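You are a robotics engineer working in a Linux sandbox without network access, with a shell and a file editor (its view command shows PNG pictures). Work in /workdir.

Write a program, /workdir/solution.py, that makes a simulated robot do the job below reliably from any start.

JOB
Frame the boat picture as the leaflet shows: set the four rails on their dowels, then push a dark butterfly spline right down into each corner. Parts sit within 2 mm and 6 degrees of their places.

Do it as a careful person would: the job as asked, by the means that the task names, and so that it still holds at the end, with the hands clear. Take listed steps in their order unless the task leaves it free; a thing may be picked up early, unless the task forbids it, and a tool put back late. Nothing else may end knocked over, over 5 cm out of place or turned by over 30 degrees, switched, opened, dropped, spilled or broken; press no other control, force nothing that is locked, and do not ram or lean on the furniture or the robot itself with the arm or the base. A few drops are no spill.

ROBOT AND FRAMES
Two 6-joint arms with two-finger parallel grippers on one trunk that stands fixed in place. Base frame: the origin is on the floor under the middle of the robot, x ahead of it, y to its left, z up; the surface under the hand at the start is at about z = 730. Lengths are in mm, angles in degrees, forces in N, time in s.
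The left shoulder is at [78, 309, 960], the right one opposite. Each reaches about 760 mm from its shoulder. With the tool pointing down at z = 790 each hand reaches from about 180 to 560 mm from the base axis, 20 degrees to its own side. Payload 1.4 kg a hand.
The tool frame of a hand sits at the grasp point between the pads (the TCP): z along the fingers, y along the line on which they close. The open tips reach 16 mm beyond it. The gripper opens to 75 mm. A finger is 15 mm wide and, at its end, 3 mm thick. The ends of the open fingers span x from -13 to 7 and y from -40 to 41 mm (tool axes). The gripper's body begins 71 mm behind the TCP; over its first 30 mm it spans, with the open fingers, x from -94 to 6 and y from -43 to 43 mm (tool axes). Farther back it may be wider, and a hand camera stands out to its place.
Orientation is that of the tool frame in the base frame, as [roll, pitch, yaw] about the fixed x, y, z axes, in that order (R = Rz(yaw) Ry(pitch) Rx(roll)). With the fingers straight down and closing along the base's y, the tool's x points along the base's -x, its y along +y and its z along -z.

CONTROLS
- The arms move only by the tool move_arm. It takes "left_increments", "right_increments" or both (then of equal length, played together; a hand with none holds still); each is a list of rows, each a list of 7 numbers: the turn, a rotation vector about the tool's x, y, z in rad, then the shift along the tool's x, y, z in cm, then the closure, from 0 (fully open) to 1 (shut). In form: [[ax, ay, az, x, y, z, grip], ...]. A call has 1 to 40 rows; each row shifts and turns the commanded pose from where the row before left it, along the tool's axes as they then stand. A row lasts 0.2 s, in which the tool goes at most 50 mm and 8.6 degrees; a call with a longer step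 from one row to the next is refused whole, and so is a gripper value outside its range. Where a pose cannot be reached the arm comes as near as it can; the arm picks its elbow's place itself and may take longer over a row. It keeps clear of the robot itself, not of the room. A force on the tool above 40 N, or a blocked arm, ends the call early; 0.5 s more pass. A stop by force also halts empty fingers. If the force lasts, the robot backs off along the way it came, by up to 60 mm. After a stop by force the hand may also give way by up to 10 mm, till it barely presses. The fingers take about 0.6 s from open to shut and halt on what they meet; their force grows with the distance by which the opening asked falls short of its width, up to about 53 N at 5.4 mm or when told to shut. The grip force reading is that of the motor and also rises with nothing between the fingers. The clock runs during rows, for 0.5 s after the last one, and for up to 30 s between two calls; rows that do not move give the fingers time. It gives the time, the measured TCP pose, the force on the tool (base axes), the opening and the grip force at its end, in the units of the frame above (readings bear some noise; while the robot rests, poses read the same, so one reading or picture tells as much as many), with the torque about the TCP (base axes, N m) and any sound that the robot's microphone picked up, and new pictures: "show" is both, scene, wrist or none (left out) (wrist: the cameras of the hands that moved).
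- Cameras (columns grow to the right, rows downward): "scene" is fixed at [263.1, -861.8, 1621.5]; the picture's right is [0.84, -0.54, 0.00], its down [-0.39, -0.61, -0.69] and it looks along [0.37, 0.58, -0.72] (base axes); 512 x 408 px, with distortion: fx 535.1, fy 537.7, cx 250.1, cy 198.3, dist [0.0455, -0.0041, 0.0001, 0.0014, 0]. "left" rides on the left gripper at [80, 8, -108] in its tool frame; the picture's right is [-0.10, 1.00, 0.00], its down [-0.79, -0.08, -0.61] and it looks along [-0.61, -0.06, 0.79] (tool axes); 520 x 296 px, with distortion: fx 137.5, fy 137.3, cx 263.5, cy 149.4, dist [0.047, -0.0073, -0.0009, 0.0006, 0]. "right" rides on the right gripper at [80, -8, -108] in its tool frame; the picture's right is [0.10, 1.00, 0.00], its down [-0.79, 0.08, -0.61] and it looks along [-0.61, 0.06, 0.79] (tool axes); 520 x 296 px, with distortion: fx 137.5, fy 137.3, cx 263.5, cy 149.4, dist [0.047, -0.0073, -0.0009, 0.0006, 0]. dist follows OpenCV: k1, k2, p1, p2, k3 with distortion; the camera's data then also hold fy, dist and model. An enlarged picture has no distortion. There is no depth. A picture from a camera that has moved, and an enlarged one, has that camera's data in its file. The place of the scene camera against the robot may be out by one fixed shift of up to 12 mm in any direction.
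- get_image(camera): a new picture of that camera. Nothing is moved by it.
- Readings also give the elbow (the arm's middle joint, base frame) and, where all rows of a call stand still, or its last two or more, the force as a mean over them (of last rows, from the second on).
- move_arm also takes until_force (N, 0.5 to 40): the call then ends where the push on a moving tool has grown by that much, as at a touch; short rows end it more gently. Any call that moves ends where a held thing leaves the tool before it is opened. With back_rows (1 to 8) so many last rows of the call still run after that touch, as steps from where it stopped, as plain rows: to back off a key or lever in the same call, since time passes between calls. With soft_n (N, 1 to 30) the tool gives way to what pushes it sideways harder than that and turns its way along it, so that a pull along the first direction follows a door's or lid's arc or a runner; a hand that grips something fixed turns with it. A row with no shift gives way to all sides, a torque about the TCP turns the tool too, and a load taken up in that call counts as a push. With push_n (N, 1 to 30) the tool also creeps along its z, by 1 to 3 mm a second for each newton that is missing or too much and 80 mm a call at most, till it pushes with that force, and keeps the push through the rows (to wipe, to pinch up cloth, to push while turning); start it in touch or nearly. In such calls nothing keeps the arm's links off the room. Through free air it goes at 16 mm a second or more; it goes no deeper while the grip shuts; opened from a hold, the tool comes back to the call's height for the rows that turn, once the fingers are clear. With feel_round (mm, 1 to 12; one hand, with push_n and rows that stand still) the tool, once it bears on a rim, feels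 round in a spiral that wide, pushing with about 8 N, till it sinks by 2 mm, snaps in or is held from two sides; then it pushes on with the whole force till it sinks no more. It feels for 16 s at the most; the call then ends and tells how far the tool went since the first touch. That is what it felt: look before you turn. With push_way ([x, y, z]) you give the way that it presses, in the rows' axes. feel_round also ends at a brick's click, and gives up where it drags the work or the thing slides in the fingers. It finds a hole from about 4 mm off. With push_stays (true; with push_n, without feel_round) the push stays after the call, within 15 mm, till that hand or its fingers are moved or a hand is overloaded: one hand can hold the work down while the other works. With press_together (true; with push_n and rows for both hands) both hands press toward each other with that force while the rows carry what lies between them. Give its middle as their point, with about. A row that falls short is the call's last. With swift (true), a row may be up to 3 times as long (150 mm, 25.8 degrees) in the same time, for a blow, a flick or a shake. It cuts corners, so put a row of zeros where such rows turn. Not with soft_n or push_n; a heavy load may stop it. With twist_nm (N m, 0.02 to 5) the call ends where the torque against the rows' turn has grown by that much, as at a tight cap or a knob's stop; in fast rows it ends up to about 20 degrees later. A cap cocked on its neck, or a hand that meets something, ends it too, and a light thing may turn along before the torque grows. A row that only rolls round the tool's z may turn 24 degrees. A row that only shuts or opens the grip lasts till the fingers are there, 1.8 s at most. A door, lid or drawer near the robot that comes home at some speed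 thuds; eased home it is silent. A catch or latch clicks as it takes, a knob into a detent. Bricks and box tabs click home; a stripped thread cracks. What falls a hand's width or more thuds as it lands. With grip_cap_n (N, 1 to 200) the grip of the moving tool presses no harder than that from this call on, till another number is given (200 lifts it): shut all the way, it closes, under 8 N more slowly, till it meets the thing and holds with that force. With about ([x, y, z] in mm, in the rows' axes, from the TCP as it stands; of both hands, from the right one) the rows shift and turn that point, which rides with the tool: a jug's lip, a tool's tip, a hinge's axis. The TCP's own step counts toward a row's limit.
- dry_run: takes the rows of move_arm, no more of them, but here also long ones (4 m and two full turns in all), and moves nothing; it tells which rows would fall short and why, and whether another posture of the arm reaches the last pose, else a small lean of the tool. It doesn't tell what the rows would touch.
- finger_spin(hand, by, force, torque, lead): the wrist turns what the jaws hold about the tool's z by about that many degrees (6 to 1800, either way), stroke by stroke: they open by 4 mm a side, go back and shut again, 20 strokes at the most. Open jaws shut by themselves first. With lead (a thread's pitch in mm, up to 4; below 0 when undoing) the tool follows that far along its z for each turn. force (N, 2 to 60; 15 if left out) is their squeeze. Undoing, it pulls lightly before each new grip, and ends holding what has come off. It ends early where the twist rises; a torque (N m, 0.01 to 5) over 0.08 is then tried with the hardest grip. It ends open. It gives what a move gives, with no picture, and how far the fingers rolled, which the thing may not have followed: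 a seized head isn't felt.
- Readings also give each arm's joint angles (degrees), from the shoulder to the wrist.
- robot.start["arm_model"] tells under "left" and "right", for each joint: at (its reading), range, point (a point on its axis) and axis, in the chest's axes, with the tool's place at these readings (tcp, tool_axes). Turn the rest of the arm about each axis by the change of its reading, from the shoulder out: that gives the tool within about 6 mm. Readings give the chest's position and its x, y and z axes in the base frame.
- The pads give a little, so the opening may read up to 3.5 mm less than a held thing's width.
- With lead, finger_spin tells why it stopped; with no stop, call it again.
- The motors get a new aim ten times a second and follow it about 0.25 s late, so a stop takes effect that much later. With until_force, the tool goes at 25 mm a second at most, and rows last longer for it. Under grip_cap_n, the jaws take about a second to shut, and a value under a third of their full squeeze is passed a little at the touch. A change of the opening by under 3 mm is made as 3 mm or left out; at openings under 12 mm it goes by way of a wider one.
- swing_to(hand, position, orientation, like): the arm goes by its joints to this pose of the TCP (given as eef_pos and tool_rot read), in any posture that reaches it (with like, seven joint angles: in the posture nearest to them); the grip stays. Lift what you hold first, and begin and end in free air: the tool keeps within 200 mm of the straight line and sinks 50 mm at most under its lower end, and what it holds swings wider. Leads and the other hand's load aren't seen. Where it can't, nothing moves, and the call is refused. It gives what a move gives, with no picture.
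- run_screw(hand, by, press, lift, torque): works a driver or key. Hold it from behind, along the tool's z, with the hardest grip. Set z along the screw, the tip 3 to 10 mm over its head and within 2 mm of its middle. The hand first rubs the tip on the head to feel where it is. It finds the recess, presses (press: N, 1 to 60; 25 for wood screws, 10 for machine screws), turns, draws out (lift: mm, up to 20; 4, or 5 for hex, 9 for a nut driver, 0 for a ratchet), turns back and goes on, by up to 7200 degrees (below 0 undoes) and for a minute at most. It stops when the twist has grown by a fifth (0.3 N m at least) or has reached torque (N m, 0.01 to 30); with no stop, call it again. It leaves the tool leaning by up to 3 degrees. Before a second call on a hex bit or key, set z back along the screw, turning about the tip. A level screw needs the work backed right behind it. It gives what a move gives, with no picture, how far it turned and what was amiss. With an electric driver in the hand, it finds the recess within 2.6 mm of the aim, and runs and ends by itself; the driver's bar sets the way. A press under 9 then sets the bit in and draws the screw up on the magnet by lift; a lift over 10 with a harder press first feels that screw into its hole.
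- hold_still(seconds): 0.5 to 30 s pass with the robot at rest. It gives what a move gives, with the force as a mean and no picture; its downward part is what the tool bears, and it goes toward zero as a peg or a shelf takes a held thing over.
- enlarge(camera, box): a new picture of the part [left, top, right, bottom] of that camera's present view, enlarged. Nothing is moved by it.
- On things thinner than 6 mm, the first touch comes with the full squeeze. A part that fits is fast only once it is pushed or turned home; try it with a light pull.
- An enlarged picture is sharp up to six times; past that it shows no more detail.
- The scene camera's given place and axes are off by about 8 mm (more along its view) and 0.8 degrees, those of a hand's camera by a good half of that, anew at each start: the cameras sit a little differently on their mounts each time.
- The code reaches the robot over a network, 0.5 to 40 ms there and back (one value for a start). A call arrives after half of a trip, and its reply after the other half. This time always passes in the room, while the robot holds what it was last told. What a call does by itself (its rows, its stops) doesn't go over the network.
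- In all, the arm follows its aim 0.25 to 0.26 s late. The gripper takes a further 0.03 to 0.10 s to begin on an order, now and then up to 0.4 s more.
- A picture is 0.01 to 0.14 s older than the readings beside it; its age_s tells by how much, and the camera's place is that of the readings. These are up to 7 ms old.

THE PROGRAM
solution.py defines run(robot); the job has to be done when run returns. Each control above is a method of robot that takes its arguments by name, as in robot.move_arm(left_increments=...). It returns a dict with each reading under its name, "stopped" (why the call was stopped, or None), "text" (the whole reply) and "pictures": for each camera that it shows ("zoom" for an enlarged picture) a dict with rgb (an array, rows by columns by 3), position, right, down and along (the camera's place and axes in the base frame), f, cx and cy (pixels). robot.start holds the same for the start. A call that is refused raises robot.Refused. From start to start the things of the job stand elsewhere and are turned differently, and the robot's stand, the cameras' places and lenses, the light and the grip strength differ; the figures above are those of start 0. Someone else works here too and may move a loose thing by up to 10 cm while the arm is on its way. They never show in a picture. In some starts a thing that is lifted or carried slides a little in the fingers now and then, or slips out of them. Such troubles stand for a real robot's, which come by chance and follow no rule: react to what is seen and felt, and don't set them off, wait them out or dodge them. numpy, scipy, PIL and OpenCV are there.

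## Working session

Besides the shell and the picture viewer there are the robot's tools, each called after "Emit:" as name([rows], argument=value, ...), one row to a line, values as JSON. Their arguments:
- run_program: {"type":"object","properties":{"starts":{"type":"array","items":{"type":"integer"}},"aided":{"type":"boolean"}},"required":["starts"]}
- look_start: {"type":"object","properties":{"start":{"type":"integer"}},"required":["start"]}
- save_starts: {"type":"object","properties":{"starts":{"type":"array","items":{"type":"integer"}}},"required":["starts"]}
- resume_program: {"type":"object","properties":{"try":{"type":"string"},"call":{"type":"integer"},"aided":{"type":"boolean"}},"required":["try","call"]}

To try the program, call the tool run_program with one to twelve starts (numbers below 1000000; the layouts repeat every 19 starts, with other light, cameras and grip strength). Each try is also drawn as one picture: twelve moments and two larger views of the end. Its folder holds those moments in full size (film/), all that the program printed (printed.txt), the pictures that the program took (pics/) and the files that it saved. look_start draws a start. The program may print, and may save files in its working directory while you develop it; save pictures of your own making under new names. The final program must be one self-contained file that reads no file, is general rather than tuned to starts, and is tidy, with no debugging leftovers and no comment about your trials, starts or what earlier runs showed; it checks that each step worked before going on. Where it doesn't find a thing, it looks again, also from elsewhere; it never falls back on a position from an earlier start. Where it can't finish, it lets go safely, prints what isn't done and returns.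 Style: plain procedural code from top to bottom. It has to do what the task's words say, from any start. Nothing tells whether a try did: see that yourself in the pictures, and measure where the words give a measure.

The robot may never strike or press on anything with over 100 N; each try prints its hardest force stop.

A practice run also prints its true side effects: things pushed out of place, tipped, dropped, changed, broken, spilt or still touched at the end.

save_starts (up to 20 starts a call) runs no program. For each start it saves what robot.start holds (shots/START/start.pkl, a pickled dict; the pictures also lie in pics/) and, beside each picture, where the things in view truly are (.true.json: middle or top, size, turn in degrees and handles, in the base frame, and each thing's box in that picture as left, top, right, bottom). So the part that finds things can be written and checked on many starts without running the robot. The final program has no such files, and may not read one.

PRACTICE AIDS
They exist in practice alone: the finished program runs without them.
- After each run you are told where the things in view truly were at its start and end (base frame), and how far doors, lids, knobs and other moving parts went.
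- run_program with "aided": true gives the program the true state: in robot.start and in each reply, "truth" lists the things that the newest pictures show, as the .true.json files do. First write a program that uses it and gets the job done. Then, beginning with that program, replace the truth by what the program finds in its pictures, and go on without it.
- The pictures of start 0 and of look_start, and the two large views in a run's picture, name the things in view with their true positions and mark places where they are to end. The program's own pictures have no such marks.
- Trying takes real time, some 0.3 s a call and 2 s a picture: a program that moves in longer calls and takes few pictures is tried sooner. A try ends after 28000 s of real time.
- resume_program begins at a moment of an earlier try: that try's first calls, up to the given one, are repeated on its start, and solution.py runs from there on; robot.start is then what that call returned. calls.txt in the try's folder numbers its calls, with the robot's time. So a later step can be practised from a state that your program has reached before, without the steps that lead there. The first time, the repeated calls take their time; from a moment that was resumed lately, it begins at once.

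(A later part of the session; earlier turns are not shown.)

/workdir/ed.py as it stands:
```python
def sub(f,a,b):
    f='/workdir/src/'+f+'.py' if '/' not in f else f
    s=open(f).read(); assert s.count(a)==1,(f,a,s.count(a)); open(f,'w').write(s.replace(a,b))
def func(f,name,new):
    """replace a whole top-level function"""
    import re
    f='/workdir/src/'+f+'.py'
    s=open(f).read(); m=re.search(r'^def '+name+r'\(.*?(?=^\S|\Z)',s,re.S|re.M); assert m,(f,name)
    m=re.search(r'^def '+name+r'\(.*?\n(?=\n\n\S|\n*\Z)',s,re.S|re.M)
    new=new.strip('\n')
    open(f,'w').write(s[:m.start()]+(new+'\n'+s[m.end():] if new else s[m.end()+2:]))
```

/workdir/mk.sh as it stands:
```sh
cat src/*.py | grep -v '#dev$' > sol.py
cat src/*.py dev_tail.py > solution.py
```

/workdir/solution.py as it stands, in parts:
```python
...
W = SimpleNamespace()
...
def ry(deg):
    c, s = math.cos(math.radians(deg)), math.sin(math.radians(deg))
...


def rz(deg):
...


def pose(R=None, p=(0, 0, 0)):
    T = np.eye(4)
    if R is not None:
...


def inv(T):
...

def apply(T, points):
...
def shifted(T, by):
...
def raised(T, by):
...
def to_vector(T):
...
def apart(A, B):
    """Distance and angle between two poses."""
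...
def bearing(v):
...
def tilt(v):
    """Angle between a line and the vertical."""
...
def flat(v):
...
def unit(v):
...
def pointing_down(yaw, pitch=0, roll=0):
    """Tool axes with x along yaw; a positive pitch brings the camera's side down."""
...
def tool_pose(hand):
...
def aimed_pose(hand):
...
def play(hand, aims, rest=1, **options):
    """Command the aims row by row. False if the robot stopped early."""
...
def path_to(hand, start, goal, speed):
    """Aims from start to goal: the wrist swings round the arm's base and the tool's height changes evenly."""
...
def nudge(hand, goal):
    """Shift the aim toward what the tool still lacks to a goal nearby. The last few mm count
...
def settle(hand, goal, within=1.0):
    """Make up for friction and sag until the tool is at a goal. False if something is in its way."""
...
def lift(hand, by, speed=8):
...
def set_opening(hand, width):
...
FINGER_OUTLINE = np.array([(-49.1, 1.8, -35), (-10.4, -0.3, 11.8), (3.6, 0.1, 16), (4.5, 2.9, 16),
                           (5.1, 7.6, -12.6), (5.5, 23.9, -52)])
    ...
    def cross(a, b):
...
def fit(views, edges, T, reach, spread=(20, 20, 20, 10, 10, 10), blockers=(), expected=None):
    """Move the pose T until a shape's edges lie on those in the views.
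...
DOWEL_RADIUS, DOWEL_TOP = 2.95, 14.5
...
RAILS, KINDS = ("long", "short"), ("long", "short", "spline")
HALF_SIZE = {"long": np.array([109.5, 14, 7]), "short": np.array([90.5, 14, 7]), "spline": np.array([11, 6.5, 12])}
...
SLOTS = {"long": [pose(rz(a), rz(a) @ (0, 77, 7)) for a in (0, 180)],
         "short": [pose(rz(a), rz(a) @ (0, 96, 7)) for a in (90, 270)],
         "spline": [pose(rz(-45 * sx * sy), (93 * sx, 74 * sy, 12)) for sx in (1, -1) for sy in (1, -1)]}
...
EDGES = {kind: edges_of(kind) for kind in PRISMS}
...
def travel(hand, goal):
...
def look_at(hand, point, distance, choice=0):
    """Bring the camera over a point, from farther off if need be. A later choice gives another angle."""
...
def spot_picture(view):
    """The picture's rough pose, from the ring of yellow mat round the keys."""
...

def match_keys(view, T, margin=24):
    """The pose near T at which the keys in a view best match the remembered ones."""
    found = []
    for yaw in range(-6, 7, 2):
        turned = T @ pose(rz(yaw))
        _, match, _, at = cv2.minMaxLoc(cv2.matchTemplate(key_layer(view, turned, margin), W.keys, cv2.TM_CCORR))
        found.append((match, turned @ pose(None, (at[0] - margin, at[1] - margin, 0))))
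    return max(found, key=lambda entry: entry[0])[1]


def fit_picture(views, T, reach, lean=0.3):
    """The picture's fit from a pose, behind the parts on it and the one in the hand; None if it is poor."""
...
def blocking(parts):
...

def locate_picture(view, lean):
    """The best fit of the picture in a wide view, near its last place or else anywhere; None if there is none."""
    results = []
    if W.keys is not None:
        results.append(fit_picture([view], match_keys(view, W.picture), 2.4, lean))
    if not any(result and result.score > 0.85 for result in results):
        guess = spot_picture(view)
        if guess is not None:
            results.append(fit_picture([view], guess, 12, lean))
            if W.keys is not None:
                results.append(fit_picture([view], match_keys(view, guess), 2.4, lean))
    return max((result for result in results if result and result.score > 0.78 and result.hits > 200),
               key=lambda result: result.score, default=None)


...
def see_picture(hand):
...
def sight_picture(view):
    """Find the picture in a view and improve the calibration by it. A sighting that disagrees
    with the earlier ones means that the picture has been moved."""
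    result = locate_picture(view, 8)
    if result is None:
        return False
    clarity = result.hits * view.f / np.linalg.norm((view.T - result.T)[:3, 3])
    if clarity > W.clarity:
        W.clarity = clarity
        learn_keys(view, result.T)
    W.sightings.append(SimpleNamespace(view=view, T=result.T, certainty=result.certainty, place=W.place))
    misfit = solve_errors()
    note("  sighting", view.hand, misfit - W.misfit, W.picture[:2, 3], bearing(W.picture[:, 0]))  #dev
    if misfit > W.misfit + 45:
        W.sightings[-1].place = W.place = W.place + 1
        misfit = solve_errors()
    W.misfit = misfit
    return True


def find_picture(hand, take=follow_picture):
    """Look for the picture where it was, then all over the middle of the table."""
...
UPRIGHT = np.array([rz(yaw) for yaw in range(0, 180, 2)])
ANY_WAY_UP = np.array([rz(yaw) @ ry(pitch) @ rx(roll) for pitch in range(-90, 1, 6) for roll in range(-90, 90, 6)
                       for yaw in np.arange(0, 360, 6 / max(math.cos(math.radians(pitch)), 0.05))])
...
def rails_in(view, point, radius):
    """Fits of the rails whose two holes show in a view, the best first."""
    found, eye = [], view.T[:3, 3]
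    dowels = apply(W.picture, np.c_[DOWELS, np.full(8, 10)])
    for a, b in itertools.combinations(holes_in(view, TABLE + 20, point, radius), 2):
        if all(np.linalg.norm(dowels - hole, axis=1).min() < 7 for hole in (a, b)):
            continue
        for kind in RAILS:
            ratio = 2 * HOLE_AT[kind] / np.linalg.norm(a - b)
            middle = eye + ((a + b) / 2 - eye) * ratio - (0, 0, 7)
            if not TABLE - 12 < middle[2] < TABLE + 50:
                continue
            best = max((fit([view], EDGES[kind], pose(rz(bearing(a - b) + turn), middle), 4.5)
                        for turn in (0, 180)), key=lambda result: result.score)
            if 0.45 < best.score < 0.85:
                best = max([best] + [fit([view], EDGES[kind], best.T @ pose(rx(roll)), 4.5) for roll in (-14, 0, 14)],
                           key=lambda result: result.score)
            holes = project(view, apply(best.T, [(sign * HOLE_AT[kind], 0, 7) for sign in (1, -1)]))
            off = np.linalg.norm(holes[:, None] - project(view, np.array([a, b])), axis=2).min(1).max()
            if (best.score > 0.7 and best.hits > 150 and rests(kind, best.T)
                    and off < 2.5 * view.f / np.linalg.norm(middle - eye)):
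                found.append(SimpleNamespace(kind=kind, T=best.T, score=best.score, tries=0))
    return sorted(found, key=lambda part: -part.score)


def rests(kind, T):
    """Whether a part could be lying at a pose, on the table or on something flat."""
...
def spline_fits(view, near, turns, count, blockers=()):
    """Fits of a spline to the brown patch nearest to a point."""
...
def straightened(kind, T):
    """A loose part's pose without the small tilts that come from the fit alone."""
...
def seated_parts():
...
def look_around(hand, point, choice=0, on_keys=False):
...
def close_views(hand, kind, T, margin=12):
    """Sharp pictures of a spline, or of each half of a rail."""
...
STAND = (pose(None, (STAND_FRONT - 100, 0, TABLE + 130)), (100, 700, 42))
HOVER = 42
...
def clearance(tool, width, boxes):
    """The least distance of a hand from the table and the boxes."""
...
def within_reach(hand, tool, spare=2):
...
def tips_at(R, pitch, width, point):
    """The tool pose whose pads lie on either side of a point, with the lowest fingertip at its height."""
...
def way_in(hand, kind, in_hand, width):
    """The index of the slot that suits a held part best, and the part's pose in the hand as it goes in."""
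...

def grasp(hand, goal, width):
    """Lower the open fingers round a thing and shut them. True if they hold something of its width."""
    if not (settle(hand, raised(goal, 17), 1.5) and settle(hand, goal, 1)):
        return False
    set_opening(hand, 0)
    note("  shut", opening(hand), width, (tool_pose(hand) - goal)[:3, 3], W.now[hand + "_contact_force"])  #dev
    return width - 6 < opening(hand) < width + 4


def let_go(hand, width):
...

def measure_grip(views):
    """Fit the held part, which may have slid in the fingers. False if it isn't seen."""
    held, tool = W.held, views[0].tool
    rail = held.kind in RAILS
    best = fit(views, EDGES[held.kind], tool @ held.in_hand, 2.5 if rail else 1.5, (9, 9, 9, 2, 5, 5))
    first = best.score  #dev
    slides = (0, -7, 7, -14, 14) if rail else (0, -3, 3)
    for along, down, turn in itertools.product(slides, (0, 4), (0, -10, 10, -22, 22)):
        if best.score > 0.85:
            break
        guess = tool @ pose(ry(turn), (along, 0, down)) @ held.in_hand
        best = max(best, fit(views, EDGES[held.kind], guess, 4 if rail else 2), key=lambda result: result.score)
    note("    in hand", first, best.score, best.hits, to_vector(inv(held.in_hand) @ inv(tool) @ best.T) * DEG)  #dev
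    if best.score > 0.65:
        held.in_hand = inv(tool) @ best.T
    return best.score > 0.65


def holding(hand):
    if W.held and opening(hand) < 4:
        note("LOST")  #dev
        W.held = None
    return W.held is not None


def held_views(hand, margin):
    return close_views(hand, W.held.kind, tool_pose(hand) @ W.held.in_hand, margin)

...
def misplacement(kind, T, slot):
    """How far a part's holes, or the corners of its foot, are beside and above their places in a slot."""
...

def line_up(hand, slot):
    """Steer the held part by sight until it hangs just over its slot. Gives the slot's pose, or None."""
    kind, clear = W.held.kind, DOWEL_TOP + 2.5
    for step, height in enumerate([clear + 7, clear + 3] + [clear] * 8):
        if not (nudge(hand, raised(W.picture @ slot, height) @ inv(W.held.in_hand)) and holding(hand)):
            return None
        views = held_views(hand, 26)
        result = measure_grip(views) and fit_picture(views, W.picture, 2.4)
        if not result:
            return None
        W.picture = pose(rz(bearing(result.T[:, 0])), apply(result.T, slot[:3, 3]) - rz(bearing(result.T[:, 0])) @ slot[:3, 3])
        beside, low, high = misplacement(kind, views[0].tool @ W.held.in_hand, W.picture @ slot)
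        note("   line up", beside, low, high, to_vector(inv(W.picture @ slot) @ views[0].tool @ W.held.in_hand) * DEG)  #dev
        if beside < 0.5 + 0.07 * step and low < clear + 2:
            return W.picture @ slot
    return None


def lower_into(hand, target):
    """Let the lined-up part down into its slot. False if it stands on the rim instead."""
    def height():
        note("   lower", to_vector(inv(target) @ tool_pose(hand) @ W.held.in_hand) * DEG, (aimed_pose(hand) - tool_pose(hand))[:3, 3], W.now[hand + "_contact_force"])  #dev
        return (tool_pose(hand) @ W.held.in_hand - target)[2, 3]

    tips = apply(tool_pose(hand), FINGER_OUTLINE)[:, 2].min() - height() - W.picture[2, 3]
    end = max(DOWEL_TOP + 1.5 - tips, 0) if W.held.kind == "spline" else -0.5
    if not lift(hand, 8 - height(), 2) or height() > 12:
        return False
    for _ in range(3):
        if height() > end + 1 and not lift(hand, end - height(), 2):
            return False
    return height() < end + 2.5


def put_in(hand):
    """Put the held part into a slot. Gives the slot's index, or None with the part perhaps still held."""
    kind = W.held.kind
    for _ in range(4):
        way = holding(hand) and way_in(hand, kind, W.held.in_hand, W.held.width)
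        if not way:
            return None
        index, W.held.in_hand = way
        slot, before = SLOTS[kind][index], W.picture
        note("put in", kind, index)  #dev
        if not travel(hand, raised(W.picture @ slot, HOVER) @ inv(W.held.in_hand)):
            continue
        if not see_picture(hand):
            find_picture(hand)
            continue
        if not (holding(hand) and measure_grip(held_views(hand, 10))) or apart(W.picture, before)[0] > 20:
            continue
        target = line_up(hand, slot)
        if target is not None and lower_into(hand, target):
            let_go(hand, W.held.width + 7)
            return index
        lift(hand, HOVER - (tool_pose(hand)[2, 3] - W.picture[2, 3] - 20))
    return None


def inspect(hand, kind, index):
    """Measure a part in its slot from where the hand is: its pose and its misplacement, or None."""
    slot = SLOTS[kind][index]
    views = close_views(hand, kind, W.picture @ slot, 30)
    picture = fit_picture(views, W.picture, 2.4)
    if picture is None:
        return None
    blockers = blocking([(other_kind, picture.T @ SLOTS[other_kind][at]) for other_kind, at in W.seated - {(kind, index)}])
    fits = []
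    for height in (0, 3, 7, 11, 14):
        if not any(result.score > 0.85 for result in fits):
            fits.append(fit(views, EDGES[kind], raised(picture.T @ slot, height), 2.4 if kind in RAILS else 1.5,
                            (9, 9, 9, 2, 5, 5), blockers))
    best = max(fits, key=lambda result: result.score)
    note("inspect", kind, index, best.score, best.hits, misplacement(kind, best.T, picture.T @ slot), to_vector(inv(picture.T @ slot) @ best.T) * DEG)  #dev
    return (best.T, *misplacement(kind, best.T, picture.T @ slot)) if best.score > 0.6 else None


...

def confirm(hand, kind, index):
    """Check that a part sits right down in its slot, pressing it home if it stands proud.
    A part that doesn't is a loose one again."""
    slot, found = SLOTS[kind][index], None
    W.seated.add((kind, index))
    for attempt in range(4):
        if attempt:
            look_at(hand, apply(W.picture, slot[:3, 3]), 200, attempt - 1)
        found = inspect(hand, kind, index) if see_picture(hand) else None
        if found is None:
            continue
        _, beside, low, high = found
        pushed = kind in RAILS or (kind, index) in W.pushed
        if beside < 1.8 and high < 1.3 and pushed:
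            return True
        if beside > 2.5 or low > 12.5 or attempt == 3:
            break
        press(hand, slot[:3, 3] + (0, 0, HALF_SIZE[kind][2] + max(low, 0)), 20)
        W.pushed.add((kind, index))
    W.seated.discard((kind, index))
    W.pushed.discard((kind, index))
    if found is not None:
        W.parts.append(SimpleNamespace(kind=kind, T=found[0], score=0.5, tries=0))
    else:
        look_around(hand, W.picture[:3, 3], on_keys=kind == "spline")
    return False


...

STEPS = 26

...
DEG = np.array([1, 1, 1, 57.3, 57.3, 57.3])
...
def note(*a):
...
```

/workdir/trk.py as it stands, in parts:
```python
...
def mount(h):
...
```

```bash
cd /workdir && grep -vE "settle|slide|  picture|lower|in hand|line up|^left|^right|sighting" runs/011_start5/notes.txt | cut -c1-200
```

```text
11 fingers left 0.94
22 fingers right 0.98
81 survey [['short', 504.0, -85.0, 751.0, 0.78], ['spline', 445.0, -304.0, 747.0, 0], ['spline', 420.0, -190.0, 747.0, 0], ['short', 526.0, -272.0, 746.0, 0.99], ['long', 602.0, -284.0, 748.0, 0.97], 
81 tow right 0 27.54 [-210.9, 57.2, 0.0] [-96.0, 33.0, 4.2] 0 ((371.50664419959435-25.183715902131205j), 0.3194351429975953, 15.027004600433656)
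90   shut 5.5 6 [-0.2, -0.3, -0.0] [3.9, 2.8, 3.3]
105 tow left 0 8.14 [-50.9, -78.0, 0.0] [-52.0, 77.0, 4.2] 0 ((363.7304786107076-15.805782436333821j), 1.472522833917793, 2.147365793063898)
115   shut 5.5 6 [0.5, -0.3, 0.3] [-3.6, 2.3, 2.9]
148   refit long [0.99, 331, [647.4, 329.9, 747.3], [-0.8, -0.5, -0.2, 0.6, 0.3, 0.2]]
148 pick left long [647.4, 329.9, 747.3] 17.0 44.0 [51.4, 0.0, -12.7, -0.0, -31.3, 0.0]
152   refit long [0.98, 344, [647.7, 332.5, 748.5], [-2.4, -1.2, 1.2, -0.2, -0.0, 0.2]]
157   shut 27.0 28.0 [2.2, 0.2, 1.0] [-0.1, -1.1, 1.6]
164 set down [300.0, 450.0, 737.3] 0.97
176   refit long [0.99, 339, [300.3, 451.7, 739.0], [0.9, 0.3, 0.2, 1.8, -0.3, 0.3]]
176 pick left long [300.3, 451.7, 739.0] 0.0 44.0 [2.4, -0.0, -12.7, -0.0, 0.3, 0.0]
180   refit long [0.97, 334, [299.7, 452.9, 737.9], [-1.3, -0.5, -1.1, -0.2, 0.3, 0.2]]
184   shut 27.0 28.0 [0.1, 0.4, 0.7] [-2.1, -2.9, 3.3]
187 put in long 0
209 inspect long 0 0.98 288 [0.09, 0.07, 0.11] [0.1, -0.0, 0.1, -0.2, -0.0, -0.0]
213   refit long [0.99, 292, [600.7, -287.2, 746.0], [3.0, -1.0, -1.8, -1.0, -0.5, -0.3]]
213 pick right long [600.7, -287.2, 746.0] 26.0 44.0 [-60.8, 0.5, -13.3, 2.9, -32.4, -0.8]
217   refit long [1.0, 317, [602.1, -282.2, 748.0], [-5.0, 1.3, 2.1, 0.2, 0.4, 0.3]]
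228   shut 27.0 28.0 [2.2, 0.9, 2.8] [3.4, -0.4, 0.3]
239 set down [300.0, -450.0, 737.3] 1.12
251   refit long [0.99, 314, [300.6, -448.4, 738.7], [3.0, 0.4, 0.8, 0.1, -0.1, 0.3]]
251 pick right long [300.6, -448.4, 738.7] 0.0 44.0 [2.4, 0.0, -12.7, -0.0, 0.5, 0.0]
255   refit long [0.97, 264, [299.7, -451.2, 737.4], [-2.8, -0.7, -1.4, 1.3, 0.3, -0.4]]
261   shut 27.0 28.0 [0.8, 0.6, -0.1] [2.1, -2.8, 5.2]
264 put in long 1
299 put in long 1
328 inspect long 1 0.95 265 [0.12, -0.0, 0.01] [-0.1, -0.0, 0.0, -0.4, -0.0, -0.0]
332   refit short [0.99, 380, [487.4, 386.5, 747.8], [-1.7, -1.5, 0.4, 1.0, 0.5, 0.0]]
332 pick left short [487.4, 386.5, 747.8] 0.0 44.0 [-2.5, -0.0, -12.7, -0.0, -0.0, -0.0]
336   refit short [0.98, 259, [489.8, 387.0, 747.3], [2.5, 0.3, -0.5, 0.8, -0.4, -0.1]]
343   shut 27.0 28.0 [0.8, 0.8, 0.5] [-6.9, -1.0, 1.0]
346 put in short 1
373 put in short 1
394 put in short 1
427 put in short 1
459 set down [320.0, 475.0, 737.0] 0.2
470   refit short [0.99, 302, [319.4, 476.8, 739.4], [-0.5, 0.1, 1.4, 0.5, 0.2, -0.2]]
470 pick left short [319.4, 476.8, 739.4] 0.0 44.0 [-2.6, 0.0, -12.7, 0.0, 0.0, 0.0]
474   refit short [0.98, 259, [319.5, 476.7, 738.2], [0.1, 0.1, -1.2, 0.4, -0.4, 0.4]]
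479   shut 27.0 28.0 [0.1, 0.0, 1.0] [-1.2, 0.4, 2.1]
482 put in short 1
502 inspect short 1 0.96 244 [0.03, -0.05, 0.01] [0.0, -0.0, -0.0, 0.0, -0.1, 0.0]
506   refit short [0.08, 28, [503.6, -83.6, 750.1], [0.2, -1.4, -1.5, -0.3, 0.2, 2.3]]
509   refit short [0.06, 21, [505.0, -85.4, 751.9], [-1.2, 0.2, 0.5, -0.9, 1.6, 0.1]]
514   refit short [1.0, 236, [524.2, -275.6, 745.8], [3.6, -1.6, 0.2, -1.0, 0.1, -0.1]]
514 pick right short [524.2, -275.6, 745.8] 0.0 44.0 [2.6, -0.0, -12.7, -0.0, -0.5, 0.0]
518   refit short [0.97, 257, [525.0, -272.9, 745.9], [-2.7, 0.9, 0.1, -0.1, 0.1, 0.3]]
525   shut 27.0 28.0 [2.5, -0.5, -0.3] [-7.5, -0.9, 1.0]
528 put in short 0
552 inspect short 0 1.0 394 [0.04, -0.15, 0.05] [-0.0, 0.0, -0.0, -0.0, 0.2, 0.0]
555   refit spline [0.93, 200, [435.8, 293.1, 752.2], [0.5, -2.2, 5.2, 0.3, -0.5, 156.8]]
555 pick left spline [435.8, 293.1, 752.2] 0.0 38.0 [0.0, -2.5, -16.0, 0.0, 0.0, -90.0]
558   refit spline [0.85, 211, [436.8, 294.2, 752.0], [-0.5, -1.4, -0.2, -0.1, -0.1, 0.5]]
563   shut 21.1 22.0 [1.1, -0.4, 0.1] [-4.5, -0.8, 2.0]
565 put in spline 0
569 put in spline 0
573 put in spline 0
577 put in spline 0
584 set down [340.0, 475.0, 742.0] 0.11
595   refit spline [1.0, 216, [341.2, 477.0, 745.6], [1.0, 0.8, 2.5, 0.6, -2.0, 0.1]]
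595 pick left spline [341.2, 477.0, 745.6] 0.0 38.0 [0.0, -2.5, -16.0, -0.0, -0.0, -90.0]
598   refit spline [0.99, 219, [342.0, 475.0, 743.8], [-0.4, -2.1, -1.8, 0.5, -0.3, -0.4]]
605   shut 21.1 22.0 [1.0, 0.8, 0.2] [-1.4, -0.8, 1.6]
607 put in spline 0
628 put in spline 0
651 inspect spline 0 0.89 173 [0.6, 1.6, 1.64] [0.2, -0.4, 1.6, -0.8, 0.1, -0.0]
661   pressed [-2.4, 0.1, -2.0] 1.69 [5.6, 3.6, 20.2] t: 743.9
665 inspect spline 0 0.89 169 [0.72, -0.32, -0.09] [-0.5, -0.3, -0.2, 0.2, 0.7, -0.6]
667   refit spline [0.98, 163, [413.5, 199.6, 751.9], [-1.7, -2.8, 4.9, -2.0, 0.5, -134.7]]
667 pick left spline [413.5, 199.6, 751.9] 0.0 38.0 [0.0, 2.5, -16.0, 0.0, -0.0, 90.0]
670   refit spline [0.97, 199, [415.5, 199.1, 751.8], [-1.1, 1.8, -0.1, -0.0, 0.4, -0.2]]
677   shut 21.1 22.0 [-0.7, 1.1, -1.5] [3.4, -1.0, 0.6]
679 put in spline 1
699 put in spline 1
707 put in spline 1
731 put in spline 1
742 set down [340.0, 475.0, 742.0] 0.16
753   refit spline [1.0, 216, [338.5, 475.4, 745.1], [0.5, 1.3, 2.0, 1.1, -1.2, 0.2]]
753 pick left spline [338.5, 475.4, 745.1] 0.0 38.0 [0.0, -2.5, -16.0, -0.0, -0.0, -90.0]
756   refit spline [0.99, 235, [339.8, 473.0, 743.8], [-0.2, -2.6, -1.3, 0.5, -0.4, -0.3]]
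761   shut 21.1 22.0 [-0.9, -0.6, 0.4] [2.4, 0.9, 2.4]
763 put in spline 1
767 put in spline 1
783 put in spline 1
807 put in spline 1
826 set down [340.0, 475.0, 742.1] 0.31
837   refit spline [1.0, 189, [336.5, 475.0, 744.3], [-1.2, 2.0, 1.0, -8.1, 1.3, -179.6]]
837 pick left spline [336.5, 475.0, 744.3] 0.0 38.0 [0.0, -2.5, -16.0, 0.0, 0.0, -90.0]
840   refit spline [0.87, 214, [336.9, 476.2, 743.8], [-1.0, -0.8, -0.5, -0.5, 0.4, -0.2]]
847   shut 21.1 22.0 [-0.4, 0.3, -0.1] [0.2, -0.6, 1.4]
849 put in spline 1
871 inspect spline 1 0.76 141 [3.24, 4.6, 4.69] [0.7, 2.8, 4.6, 0.8, -0.3, -1.1]
873   refit spline [0.48, 105, [472.1, 43.9, 764.8], [-0.7, 0.3, 3.1, 1.3, 3.1, -0.1]]
875   refit spline [0.64, 158, [475.2, 46.4, 775.4], [0.2, -3.5, 13.7, 8.2, 7.1, 0.2]]
879   refit spline [0.97, 138, [473.4, 46.4, 755.5], [-3.9, 3.7, 8.5, 1.4, -3.3, 117.0]]
881   refit spline [0.86, 154, [473.9, 47.6, 757.1], [0.9, -1.0, 1.6, -1.8, -2.0, 0.4]]
883   refit spline [0.93, 147, [472.6, 44.5, 756.9], [-2.2, 2.6, -0.2, 1.4, -2.0, -0.1]]
885   refit spline [0.85, 151, [472.1, 43.0, 762.0], [-1.1, 1.1, 5.0, 0.2, 0.0, 0.1]]
885 pick left spline [472.1, 43.0, 762.0] 0.0 38.0 [-0.0, -2.5, -16.0, -0.0, -0.0, -90.0]
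888   refit spline [0.71, 110, [473.5, 45.2, 759.8], [1.3, -2.3, -2.2, 0.7, -0.4, 0.1]]
891   refit spline [1.0, 215, [419.6, -187.7, 750.2], [-0.1, 2.4, 3.2, 3.6, -3.2, 68.8]]
891 pick right spline [419.6, -187.7, 750.2] 0.0 38.0 [0.0, -2.5, -16.0, -0.0, -0.0, -90.0]
894   refit spline [0.95, 202, [421.6, -187.9, 751.3], [0.6, -2.0, 1.1, -0.4, 0.3, 0.3]]
900   shut 20.8 22.0 [-0.1, -0.0, -0.2] [3.3, 2.2, 2.0]
902 put in spline 2
921 inspect spline 2 0.94 150 [0.59, 0.57, 0.82] [-0.3, 0.2, 0.7, 0.6, 0.7, 0.3]
927 inspect spline 2 0.99 190 [1.12, 2.76, 3.65] [0.5, -0.4, 3.2, 0.1, -2.5, -0.1]
935 inspect spline 2 0.89 172 [1.12, 2.75, 3.04] [-0.8, 0.1, 2.9, 1.6, 0.8, 0.4]
937   refit spline [0.83, 133, [277.1, -94.4, 758.5], [-1.0, 0.2, -0.3, -0.5, -2.2, -0.1]]
939   refit spline [0.86, 137, [277.2, -94.4, 758.5], [0.0, -0.0, 0.0, 0.9, -1.1, 0.1]]
941   refit spline [0.86, 140, [277.2, -94.2, 758.5], [0.1, -0.1, 0.0, 0.8, -1.5, -0.2]]
943   refit spline [0.9, 177, [277.1, -94.3, 757.9], [0.0, 0.1, -0.6, 0.9, -2.4, 0.1]]
945   refit spline [0.91, 197, [447.9, -303.5, 751.7], [2.9, 1.0, 4.7, 4.4, -0.4, 174.4]]
945 pick right spline [447.9, -303.5, 751.7] 0.0 38.0 [0.0, -2.5, -16.0, 0.0, 0.0, -90.0]
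948   refit spline [0.97, 207, [450.0, -302.8, 752.2], [-1.9, -0.9, 0.5, 0.5, 0.2, 0.2]]
954   shut 21.1 22.0 [1.6, 0.2, 0.3] [-3.6, -0.4, 1.3]
956 put in spline 2
966 put in spline 2
978 put in spline 2
990 put in spline 2
997 set down [340.0, -475.0, 742.2] 1.24
```

```bash
cd /workdir && python3 - <<'E'
from ed import *
sub('e_look','def match_keys(view, T, margin=24):','def match_keys(view, T, margin=9):')
func('e_look','locate_picture','''
def picture_fits(view, lean):
    """Fits of the picture in a wide view, first near its last place, then wherever its mat shows."""
    if W.keys is not None:
        yield fit_picture([view], match_keys(view, W.picture), 2.4, lean)
        yield fit_picture([view], W.picture, 4, lean)
    guess = spot_picture(view)
    if guess is not None:
        yield fit_picture([view], guess, 12, lean)
        if W.keys is not None:
            yield fit_picture([view], match_keys(view, guess), 2.4, lean)


def first_good(results, enough=0.85):
    """The first fit that is good enough, or else the best one."""
    best = None
    for result in filter(None, results):
        if best is None or result.score > best.score:
            best = result
        if best.score > enough:
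            break
    return best


def locate_picture(view, lean):
    best = first_good(picture_fits(view, lean))
    return best if best and best.score > 0.75 and best.hits > 200 else None
''')
sub('e_look','''    clarity = result.hits * view.f / np.linalg.norm((view.T - result.T)[:3, 3])
''','''    ray = (view.T - result.T)[:3, 3]
    clarity = result.hits * view.f * ray[2] ** 3 / np.linalg.norm(ray) ** 4
''')
sub('f_find','axis=1).min() < 7 for hole','axis=1).min() < 15 for hole')
func('f_find','refit','''
def part_fits(views, part, anew):
    """Fits of a loose part, first from its last pose, then from poses near that or from its outline."""
    others = blocking([(known.kind, known.T) for known in W.parts if known is not part and known.score]
                      + seated_parts())
    if part.kind in RAILS:
        for along, across in itertools.product((0, 4, -4), (0, 3, -3, 6, -6)):
            yield fit(views, EDGES[part.kind], part.T @ pose(None, (along, across, 0)), 3.5, blockers=others)
        return
    for reach in (1.2, 3) if part.score else ():
        yield fit(views, EDGES[part.kind], part.T, reach, blockers=others)
    for turns in [(UPRIGHT, 2), (ANY_WAY_UP, 8)] if anew else [(part.T[None, :3, :3], 1)]:
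        yield from spline_fits(views[0], part.T[:3, 3], *turns, others)


def refit(hand, part, anew=False):
    """Measure a loose part from where the hand is."""
    results = part_fits(close_views(hand, part.kind, part.T), part, anew)
    best = first_good((result for result in results if rests(part.kind, result.T)), 0.9)
    note("  refit", part.kind, best and (best.score, best.hits, best.T[:3, 3], to_vector(inv(part.T) @ best.T) * DEG))  #dev
    if best is None or best.score < 0.72 or best.hits < 70:
        return False
    part.T, part.score = straightened(part.kind, best.T), best.score
    return True
''')
func('h_do','measure_grip','''
def measure_grip(views):
    """Fit the held part, which may have slid in the fingers. False if it isn't seen."""
    held, tool = W.held, views[0].tool
    rail = held.kind in RAILS
    guesses = (tool @ pose(ry(turn), (along, 0, down)) @ held.in_hand for along, down, turn in itertools.product(
        (0, -7, 7, -14, 14) if rail else (0, -3, 3), (0, 4), (0, -10, 10, -22, 22)))
    best = first_good(itertools.chain(
        [fit(views, EDGES[held.kind], tool @ held.in_hand, 2.5 if rail else 1.5, (9, 9, 9, 2, 5, 5))],
        (fit(views, EDGES[held.kind], guess, 4 if rail else 2) for guess in guesses)))
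    note("    in hand", best.score, best.hits, to_vector(inv(held.in_hand) @ inv(tool) @ best.T) * DEG)  #dev
    if best.score > 0.65:
        held.in_hand = inv(tool) @ best.T
    return best.score > 0.65


def sits_still(views):
    """Whether the held part is as it was in the fingers. Against a dark pocket a spline's
    distance can't be told, so only a change across the line of sight counts."""
    held, before = W.held, W.held.in_hand
    seen = measure_grip(views)
    if held.kind == "spline":
        ray = unit((before - W.mount[views[0].hand])[:3, 3])
        seen = seen and np.linalg.norm(np.cross((held.in_hand - before)[:3, 3], ray)) < 0.6
        held.in_hand = before
    return seen
''')
func('h_do','line_up','''
def line_up(hand, slot):
    """Steer the held part by sight as it sinks toward its slot; going one way only keeps the joints'
    friction steady. Gives the slot's pose once the part hangs right over it, or None."""
    low = (tool_pose(hand) @ W.held.in_hand - W.picture @ slot)[2, 3]
    for step in range(18):
        if low < DOWEL_TOP + 1.5:
            lift(hand, 13)
            low += 11
        height = low - max(2.2, 0.55 * (low - 17))
        if not (nudge(hand, raised(W.picture @ slot, height) @ inv(W.held.in_hand)) and holding(hand)):
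            return None
        views = held_views(hand, 30)
        result = sits_still(views) and first_good(fit_picture(views, W.picture, reach) for reach in (1.5, 2.4))
        if not result:
            return None
        level = rz(bearing(result.T[:, 0]))
        W.picture = pose(level, apply(result.T, slot[:3, 3]) - level @ slot[:3, 3])
        beside, low, _ = misplacement(W.held.kind, views[0].tool @ W.held.in_hand, W.picture @ slot)
        note("   line up", beside, low, to_vector(inv(W.picture @ slot) @ views[0].tool @ W.held.in_hand) * DEG)  #dev
        if beside < 0.65 + 0.03 * step and low < 21.5:
            return W.picture @ slot
    return None
''')
func('h_do','lower_into','''
def lower_into(hand, target):
    """Let the lined-up part down into its slot. False if it stands on the rim instead."""
    def height():
        return (tool_pose(hand) @ W.held.in_hand - target)[2, 3]

    tips = apply(tool_pose(hand), FINGER_OUTLINE)[:, 2].min() - height() - W.picture[2, 3]
    end = max(DOWEL_TOP + 1.5 - tips, 0) if W.held.kind == "spline" else -0.5
    for goal in (9, 8, end, end, end):
        aim = (aimed_pose(hand) - tool_pose(hand))[2, 3]
        if height() > goal + 1.5 and aim > -6.5 and not lift(hand, max(goal - height(), -10), 2):
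            return False
        note("   lower", to_vector(inv(target) @ tool_pose(hand) @ W.held.in_hand) * DEG, (aimed_pose(hand) - tool_pose(hand))[:3, 3], W.now[hand + "_contact_force"])  #dev
        if goal == 8 and height() > 11.5:
            return False
    return height() < end + 3
''')
func('h_do','put_in','''
def put_in(hand):
    """Put the held part into a slot. Gives the slot's index, or None with the part perhaps still held."""
    kind = W.held.kind
    for _ in range(6):
        way = holding(hand) and way_in(hand, kind, W.held.in_hand, W.held.width)
        if not way:
            return None
        index, W.held.in_hand = way
        slot, before = SLOTS[kind][index], W.picture
        note("put in", kind, index)  #dev
        if not travel(hand, raised(W.picture @ slot, HOVER) @ inv(W.held.in_hand)):
            continue
        if not see_picture(hand):
            find_picture(hand)
            continue
        if not (holding(hand) and measure_grip(held_views(hand, 10))) or apart(W.picture, before)[0] > 20:
            continue
        target = line_up(hand, slot)
        if target is not None and lower_into(hand, target):
            let_go(hand, W.held.width + 7)
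            return index
        lift(hand, 25)
    return None
''')
func('h_do','inspect','''
def inspect(hand, kind, index):
    """Measure a part in its slot from where the hand is: its pose and its misplacement, or None."""
    views = close_views(hand, kind, W.picture @ SLOTS[kind][index], 30)
    picture = fit_picture(views, W.picture, 2.4)
    if picture is None:
        return None
    slot = picture.T @ SLOTS[kind][index]
    blockers = blocking([(other_kind, picture.T @ SLOTS[other_kind][at]) for other_kind, at in W.seated - {(kind, index)}])
    best = first_good((fit(views, EDGES[kind], raised(slot, height), 2.4 if kind in RAILS else 1.5, (9, 9, 9, 2, 5, 5),
                           blockers) for height in (0, 3, 7, 11, 14)), 0.9)
    if kind == "spline":      # its distance shows less well than that it stands in line with its pocket
        ray = unit((best.T - views[0].T)[:3, 3])
        best.T = shifted(best.T, ray * np.clip(flat((slot - best.T)[:3, 3]) @ ray / (1.02 - ray[2] ** 2), -7, 7))
    note("inspect", kind, index, best.score, best.hits, misplacement(kind, best.T, slot), to_vector(inv(slot) @ best.T) * DEG, tilt((best.T - views[0].T)[:3, 3]))  #dev
    return (best.T, *misplacement(kind, best.T, slot)) if best.score > 0.6 else None
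''')
func('h_do','press','''
def press(hand, kind, index, proud):
    """Push a part that stands proud of its slot straight down with the shut fingertips."""
    slot, options = W.picture @ SLOTS[kind][index], []
    top = raised(slot, HALF_SIZE[kind][2] + proud)[:3, 3]
    for pitch, turn in itertools.product(range(-24, 25, 8), range(0, 360, 30)):
        tool = tips_at(pointing_down(bearing(slot[:, 1]) + turn, pitch), pitch, 0, top)
        if within_reach(hand, tool, 4) and clearance(tool, 0, [STAND]) > 0:
            options.append((abs(pitch + 6) + 40 * bool(turn % 180) + 0.1 * apart(tool, aimed_pose(hand))[1], tool))
    if not options:
        return False
    hold = inv(W.picture) @ min(options, key=lambda entry: entry[0])[1]
    set_opening(hand, 0)
    if not (travel(hand, raised(W.picture @ hold, 30)) and see_picture(hand)):
        return False
    goal, force = W.picture @ hold, 0
    if settle(hand, raised(goal, 12), 2) and settle(hand, raised(goal, 4), 1.5):
        idle = W.now[hand + "_contact_force"][2]
        for _ in range(8 + int(proud / 2)):
            aside = flat((goal - tool_pose(hand))[:3, 3])
            if force > PRESS or not play(hand, path_to(hand, W.aim[hand], shifted(W.aim[hand], 0.4 * aside - (0, 0, 3)), 1.5)):
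                break
            force = W.now[hand + "_contact_force"][2] - idle
            note("  pressed", (tool_pose(hand) - goal)[:3, 3], apart(tool_pose(hand), goal)[1], (aimed_pose(hand) - goal)[:3, 3], W.now[hand + "_contact_force"])  #dev
    lift(hand, HOVER + 10)
    return force > PRESS
''')
sub('h_do','''def grasp(hand''','''PRESS = 16      # N


def grasp(hand''')
func('h_do','confirm','''
def confirm(hand, kind, index):
    """Check that a part sits right down in its slot. A spline is pushed home first, and so is a rail
    that stands proud. A part that still doesn't sit is a loose one again."""
    slot, last = SLOTS[kind][index], None
    W.seated.add((kind, index))
    for attempt in range(5):
        if attempt > 1 or (attempt and last is None):
            look_at(hand, apply(W.picture, slot[:3, 3]), 200, attempt - 1)
        found = inspect(hand, kind, index) if see_picture(hand) or find_picture(hand) else None
        if found is None:
            continue
        last, beside, low, high = found
        if beside < 1.8 and high < 1.5 and (kind in RAILS or (kind, index) in W.pushed):
            return True
        if beside < 2.5 and low < 12.5 and attempt < 4 and press(hand, kind, index, max(low, 0)):
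            W.pushed.add((kind, index))
    W.seated.discard((kind, index))
    W.pushed.discard((kind, index))
    if last is not None:
        W.parts.append(SimpleNamespace(kind=kind, T=last, score=0.5, tries=0))
    else:
        look_around(hand, W.picture[:3, 3], on_keys=kind == "spline")
    return False
''')
sub('z_run','STEPS = 26','STEPS = 30')
E
sh mk.sh; python3 -c "import solution"; cp solution.py ver/012.py
```

```text
(no output)
```

Emit:
run_program(starts=[0,3,6,8])

```text
start 0: the program ran to its end; ended at 1325 s after 1101 calls; force stops 1, the hardest at 46 N; side effects: none; picture: runs/012_start0/film.png
truly, at the start (base frame, mm): boat picture middle [614.0, -62.0, 744.0], turned -165.0 degrees; long rail middle [628.0, 230.0, 746.0], turned -90.0 degrees; short rail middle [553.0, 220.0, 746.0], turned -87.0 degrees; butterfly spline middle [478.0, 250.0, 751.0], turned -80.0 degrees; butterfly spline middle [366.0, 134.0, 742.0], turned 4.0 degrees; long rail middle [614.0, -413.0, 746.0], turned 98.0 degrees; short rail middle [541.0, -347.0, 746.0], turned 82.0 degrees; butterfly spline middle [455.0, -240.0, 751.0], turned 49.0 degrees; butterfly spline middle [458.0, -346.0, 751.0], turned -131.0 degrees; left rail board middle [548.0, 230.0, 734.0], turned -90.0 degrees; right rail board middle [534.0, -356.0, 734.0], turned -101.0 degrees
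truly, at the end (base frame, mm): boat picture middle [381.0, -73.0, 744.0], turned 133.0 degrees; long rail middle [437.0, -20.0, 751.0], turned 133.0 degrees; short rail middle [314.0, -3.0, 751.0], turned -137.0 degrees; butterfly spline middle [262.0, -56.0, 756.0], turned -91.0 degrees; butterfly spline middle [371.0, 46.0, 756.0], turned -1.0 degrees; long rail middle [325.0, -126.0, 751.0], turned -47.0 degrees; short rail middle [447.0, -143.0, 751.0], turned 43.0 degrees; butterfly spline middle [391.0, -192.0, 756.0], turned 178.0 degrees; butterfly spline middle [499.0, -89.0, 756.0], turned 88.0 degrees; right rail board middle [537.0, -360.0, 734.0], turned -101.0 degrees; left rail board middle [548.0, 230.0, 734.0], turned -90.0 degrees
[('long', 0), ('long', 1), ('short', 0), ('short', 1), ('spline', 0), ('spline', 1), ('spline', 2), ('spline', 3)]
calls 1102 cpu 64 t 1324.9

start 3: the program ran to its end; ended at 799 s after 527 calls; force stops 1, the hardest at 40 N; side effects: none; picture: runs/012_start3/film.png
truly, at the start (base frame, mm): boat picture middle [535.0, 149.0, 744.0], turned -101.0 degrees; long rail middle [659.0, 471.0, 744.0], turned -131.0 degrees; short rail middle [512.0, 447.0, 746.0], turned 77.0 degrees; butterfly spline middle [454.0, 484.0, 751.0], turned -85.0 degrees; butterfly spline middle [414.0, 396.0, 751.0], turned -91.0 degrees; long rail middle [618.0, -203.0, 746.0], turned 75.0 degrees; short rail middle [548.0, -174.0, 746.0], turned 78.0 degrees; butterfly spline middle [409.0, -4.0, 742.0], turned -44.0 degrees; butterfly spline middle [468.0, -183.0, 751.0], turned -20.0 degrees; left rail board middle [522.0, 457.0, 734.0], turned -95.0 degrees; right rail board middle [541.0, -182.0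, 734.0], turned -105.0 degrees
truly, at the end (base frame, mm): boat picture middle [359.0, 5.0, 744.0], turned -24.0 degrees; long rail middle [623.0, 461.0, 746.0], turned -155.0 degrees; short rail middle [510.0, 448.0, 746.0], turned 75.0 degrees; butterfly spline middle [454.0, 484.0, 751.0], turned -85.0 degrees; butterfly spline middle [414.0, 396.0, 751.0], turned -91.0 degrees; long rail middle [328.0, -66.0, 751.0], turned -23.0 degrees; short rail middle [553.0, -183.0, 746.0], turned 79.0 degrees; butterfly spline middle [381.0, -375.0, 742.0], turned 166.0 degrees; butterfly spline middle [473.0, -193.0, 751.0], turned -20.0 degrees; left rail board middle [522.0, 457.0, 734.0], turned -95.0 degrees; right rail board middle [545.0, -191.0, 734.0], turned -104.0 degrees
[('long', 0)]
calls 528 cpu 52 t 799.3

start 6: the program ran to its end; ended at 793 s after 642 calls; force stops 0; side effects: none; picture: runs/012_start6/film.png
truly, at the start (base frame, mm): boat picture middle [579.0, 69.0, 744.0], turned 80.0 degrees; long rail middle [597.0, 433.0, 746.0], turned -1.0 degrees; short rail middle [493.0, 290.0, 746.0], turned -33.0 degrees; butterfly spline middle [463.0, 388.0, 751.0], turned -79.0 degrees; butterfly spline middle [388.0, 238.0, 742.0], turned -92.0 degrees; long rail middle [629.0, -258.0, 746.0], turned 78.0 degrees; short rail middle [544.0, -257.0, 746.0], turned 77.0 degrees; butterfly spline middle [457.0, -143.0, 751.0], turned -170.0 degrees; butterfly spline middle [464.0, -266.0, 751.0], turned -21.0 degrees; left rail board middle [534.0, 370.0, 734.0], turned -89.0 degrees; right rail board middle [537.0, -265.0, 734.0], turned -106.0 degrees
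truly, at the end (base frame, mm): boat picture middle [357.0, 30.0, 744.0], turned 97.0 degrees; long rail middle [434.0, 39.0, 751.0], turned 97.0 degrees; short rail middle [346.0, 125.0, 751.0], turned -173.0 degrees; butterfly spline middle [420.0, 131.0, 756.0], turned -38.0 degrees; butterfly spline middle [273.0, 114.0, 756.0], turned -128.0 degrees; long rail middle [281.0, 21.0, 751.0], turned -83.0 degrees; short rail middle [369.0, -65.0, 751.0], turned 6.0 degrees; butterfly spline middle [295.0, -71.0, 756.0], turned -38.0 degrees; butterfly spline middle [442.0, -54.0, 756.0], turned -129.0 degrees; left rail board middle [534.0, 370.0, 734.0], turned -89.0 degrees; right rail board middle [537.0, -265.0, 734.0], turned -106.0 degrees
[('long', 0), ('long', 1), ('short', 0), ('short', 1), ('spline', 0), ('spline', 1), ('spline', 2), ('spline', 3)]
calls 643 cpu 38 t 792.7

start 8: the program ran to its end; ended at 839 s after 696 calls; force stops 0; side effects: none; picture: runs/012_start8/film.png
truly, at the start (base frame, mm): boat picture middle [622.0, 4.0, 744.0], turned -38.0 degrees; long rail middle [615.0, 299.0, 746.0], turned -103.0 degrees; short rail middle [532.0, 329.0, 746.0], turned 89.0 degrees; butterfly spline middle [473.0, 353.0, 751.0], turned -93.0 degrees; butterfly spline middle [423.0, 255.0, 751.0], turned 4.0 degrees; long rail middle [602.0, -362.0, 746.0], turned 60.0 degrees; short rail middle [512.0, -288.0, 746.0], turned 90.0 degrees; butterfly spline middle [425.0, -251.0, 751.0], turned -146.0 degrees; butterfly spline middle [431.0, -351.0, 751.0], turned -111.0 degrees; right rail board middle [507.0, -298.0, 734.0], turned -93.0 degrees; left rail board middle [537.0, 317.0, 734.0], turned -103.0 degrees
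truly, at the end (base frame, mm): boat picture middle [359.0, 13.0, 744.0], turned -80.0 degrees; long rail middle [435.0, 26.0, 751.0], turned 100.0 degrees; short rail middle [342.0, 107.0, 751.0], turned -170.0 degrees; butterfly spline middle [416.0, 117.0, 756.0], turned -35.0 degrees; butterfly spline middle [270.0, 92.0, 756.0], turned 56.0 degrees; long rail middle [283.0, -1.0, 751.0], turned -80.0 degrees; short rail middle [375.0, -82.0, 751.0], turned 10.0 degrees; butterfly spline middle [301.0, -92.0, 756.0], turned 145.0 degrees; butterfly spline middle [448.0, -66.0, 756.0], turned -126.0 degrees; right rail board middle [507.0, -298.0, 734.0], turned -93.0 degrees; left rail board middle [537.0, 317.0, 734.0], turned -103.0 degrees
[('long', 0), ('long', 1), ('short', 0), ('short', 1), ('spline', 0), ('spline', 1), ('spline', 2), ('spline', 3)]
calls 697 cpu 44 t 838.7
```

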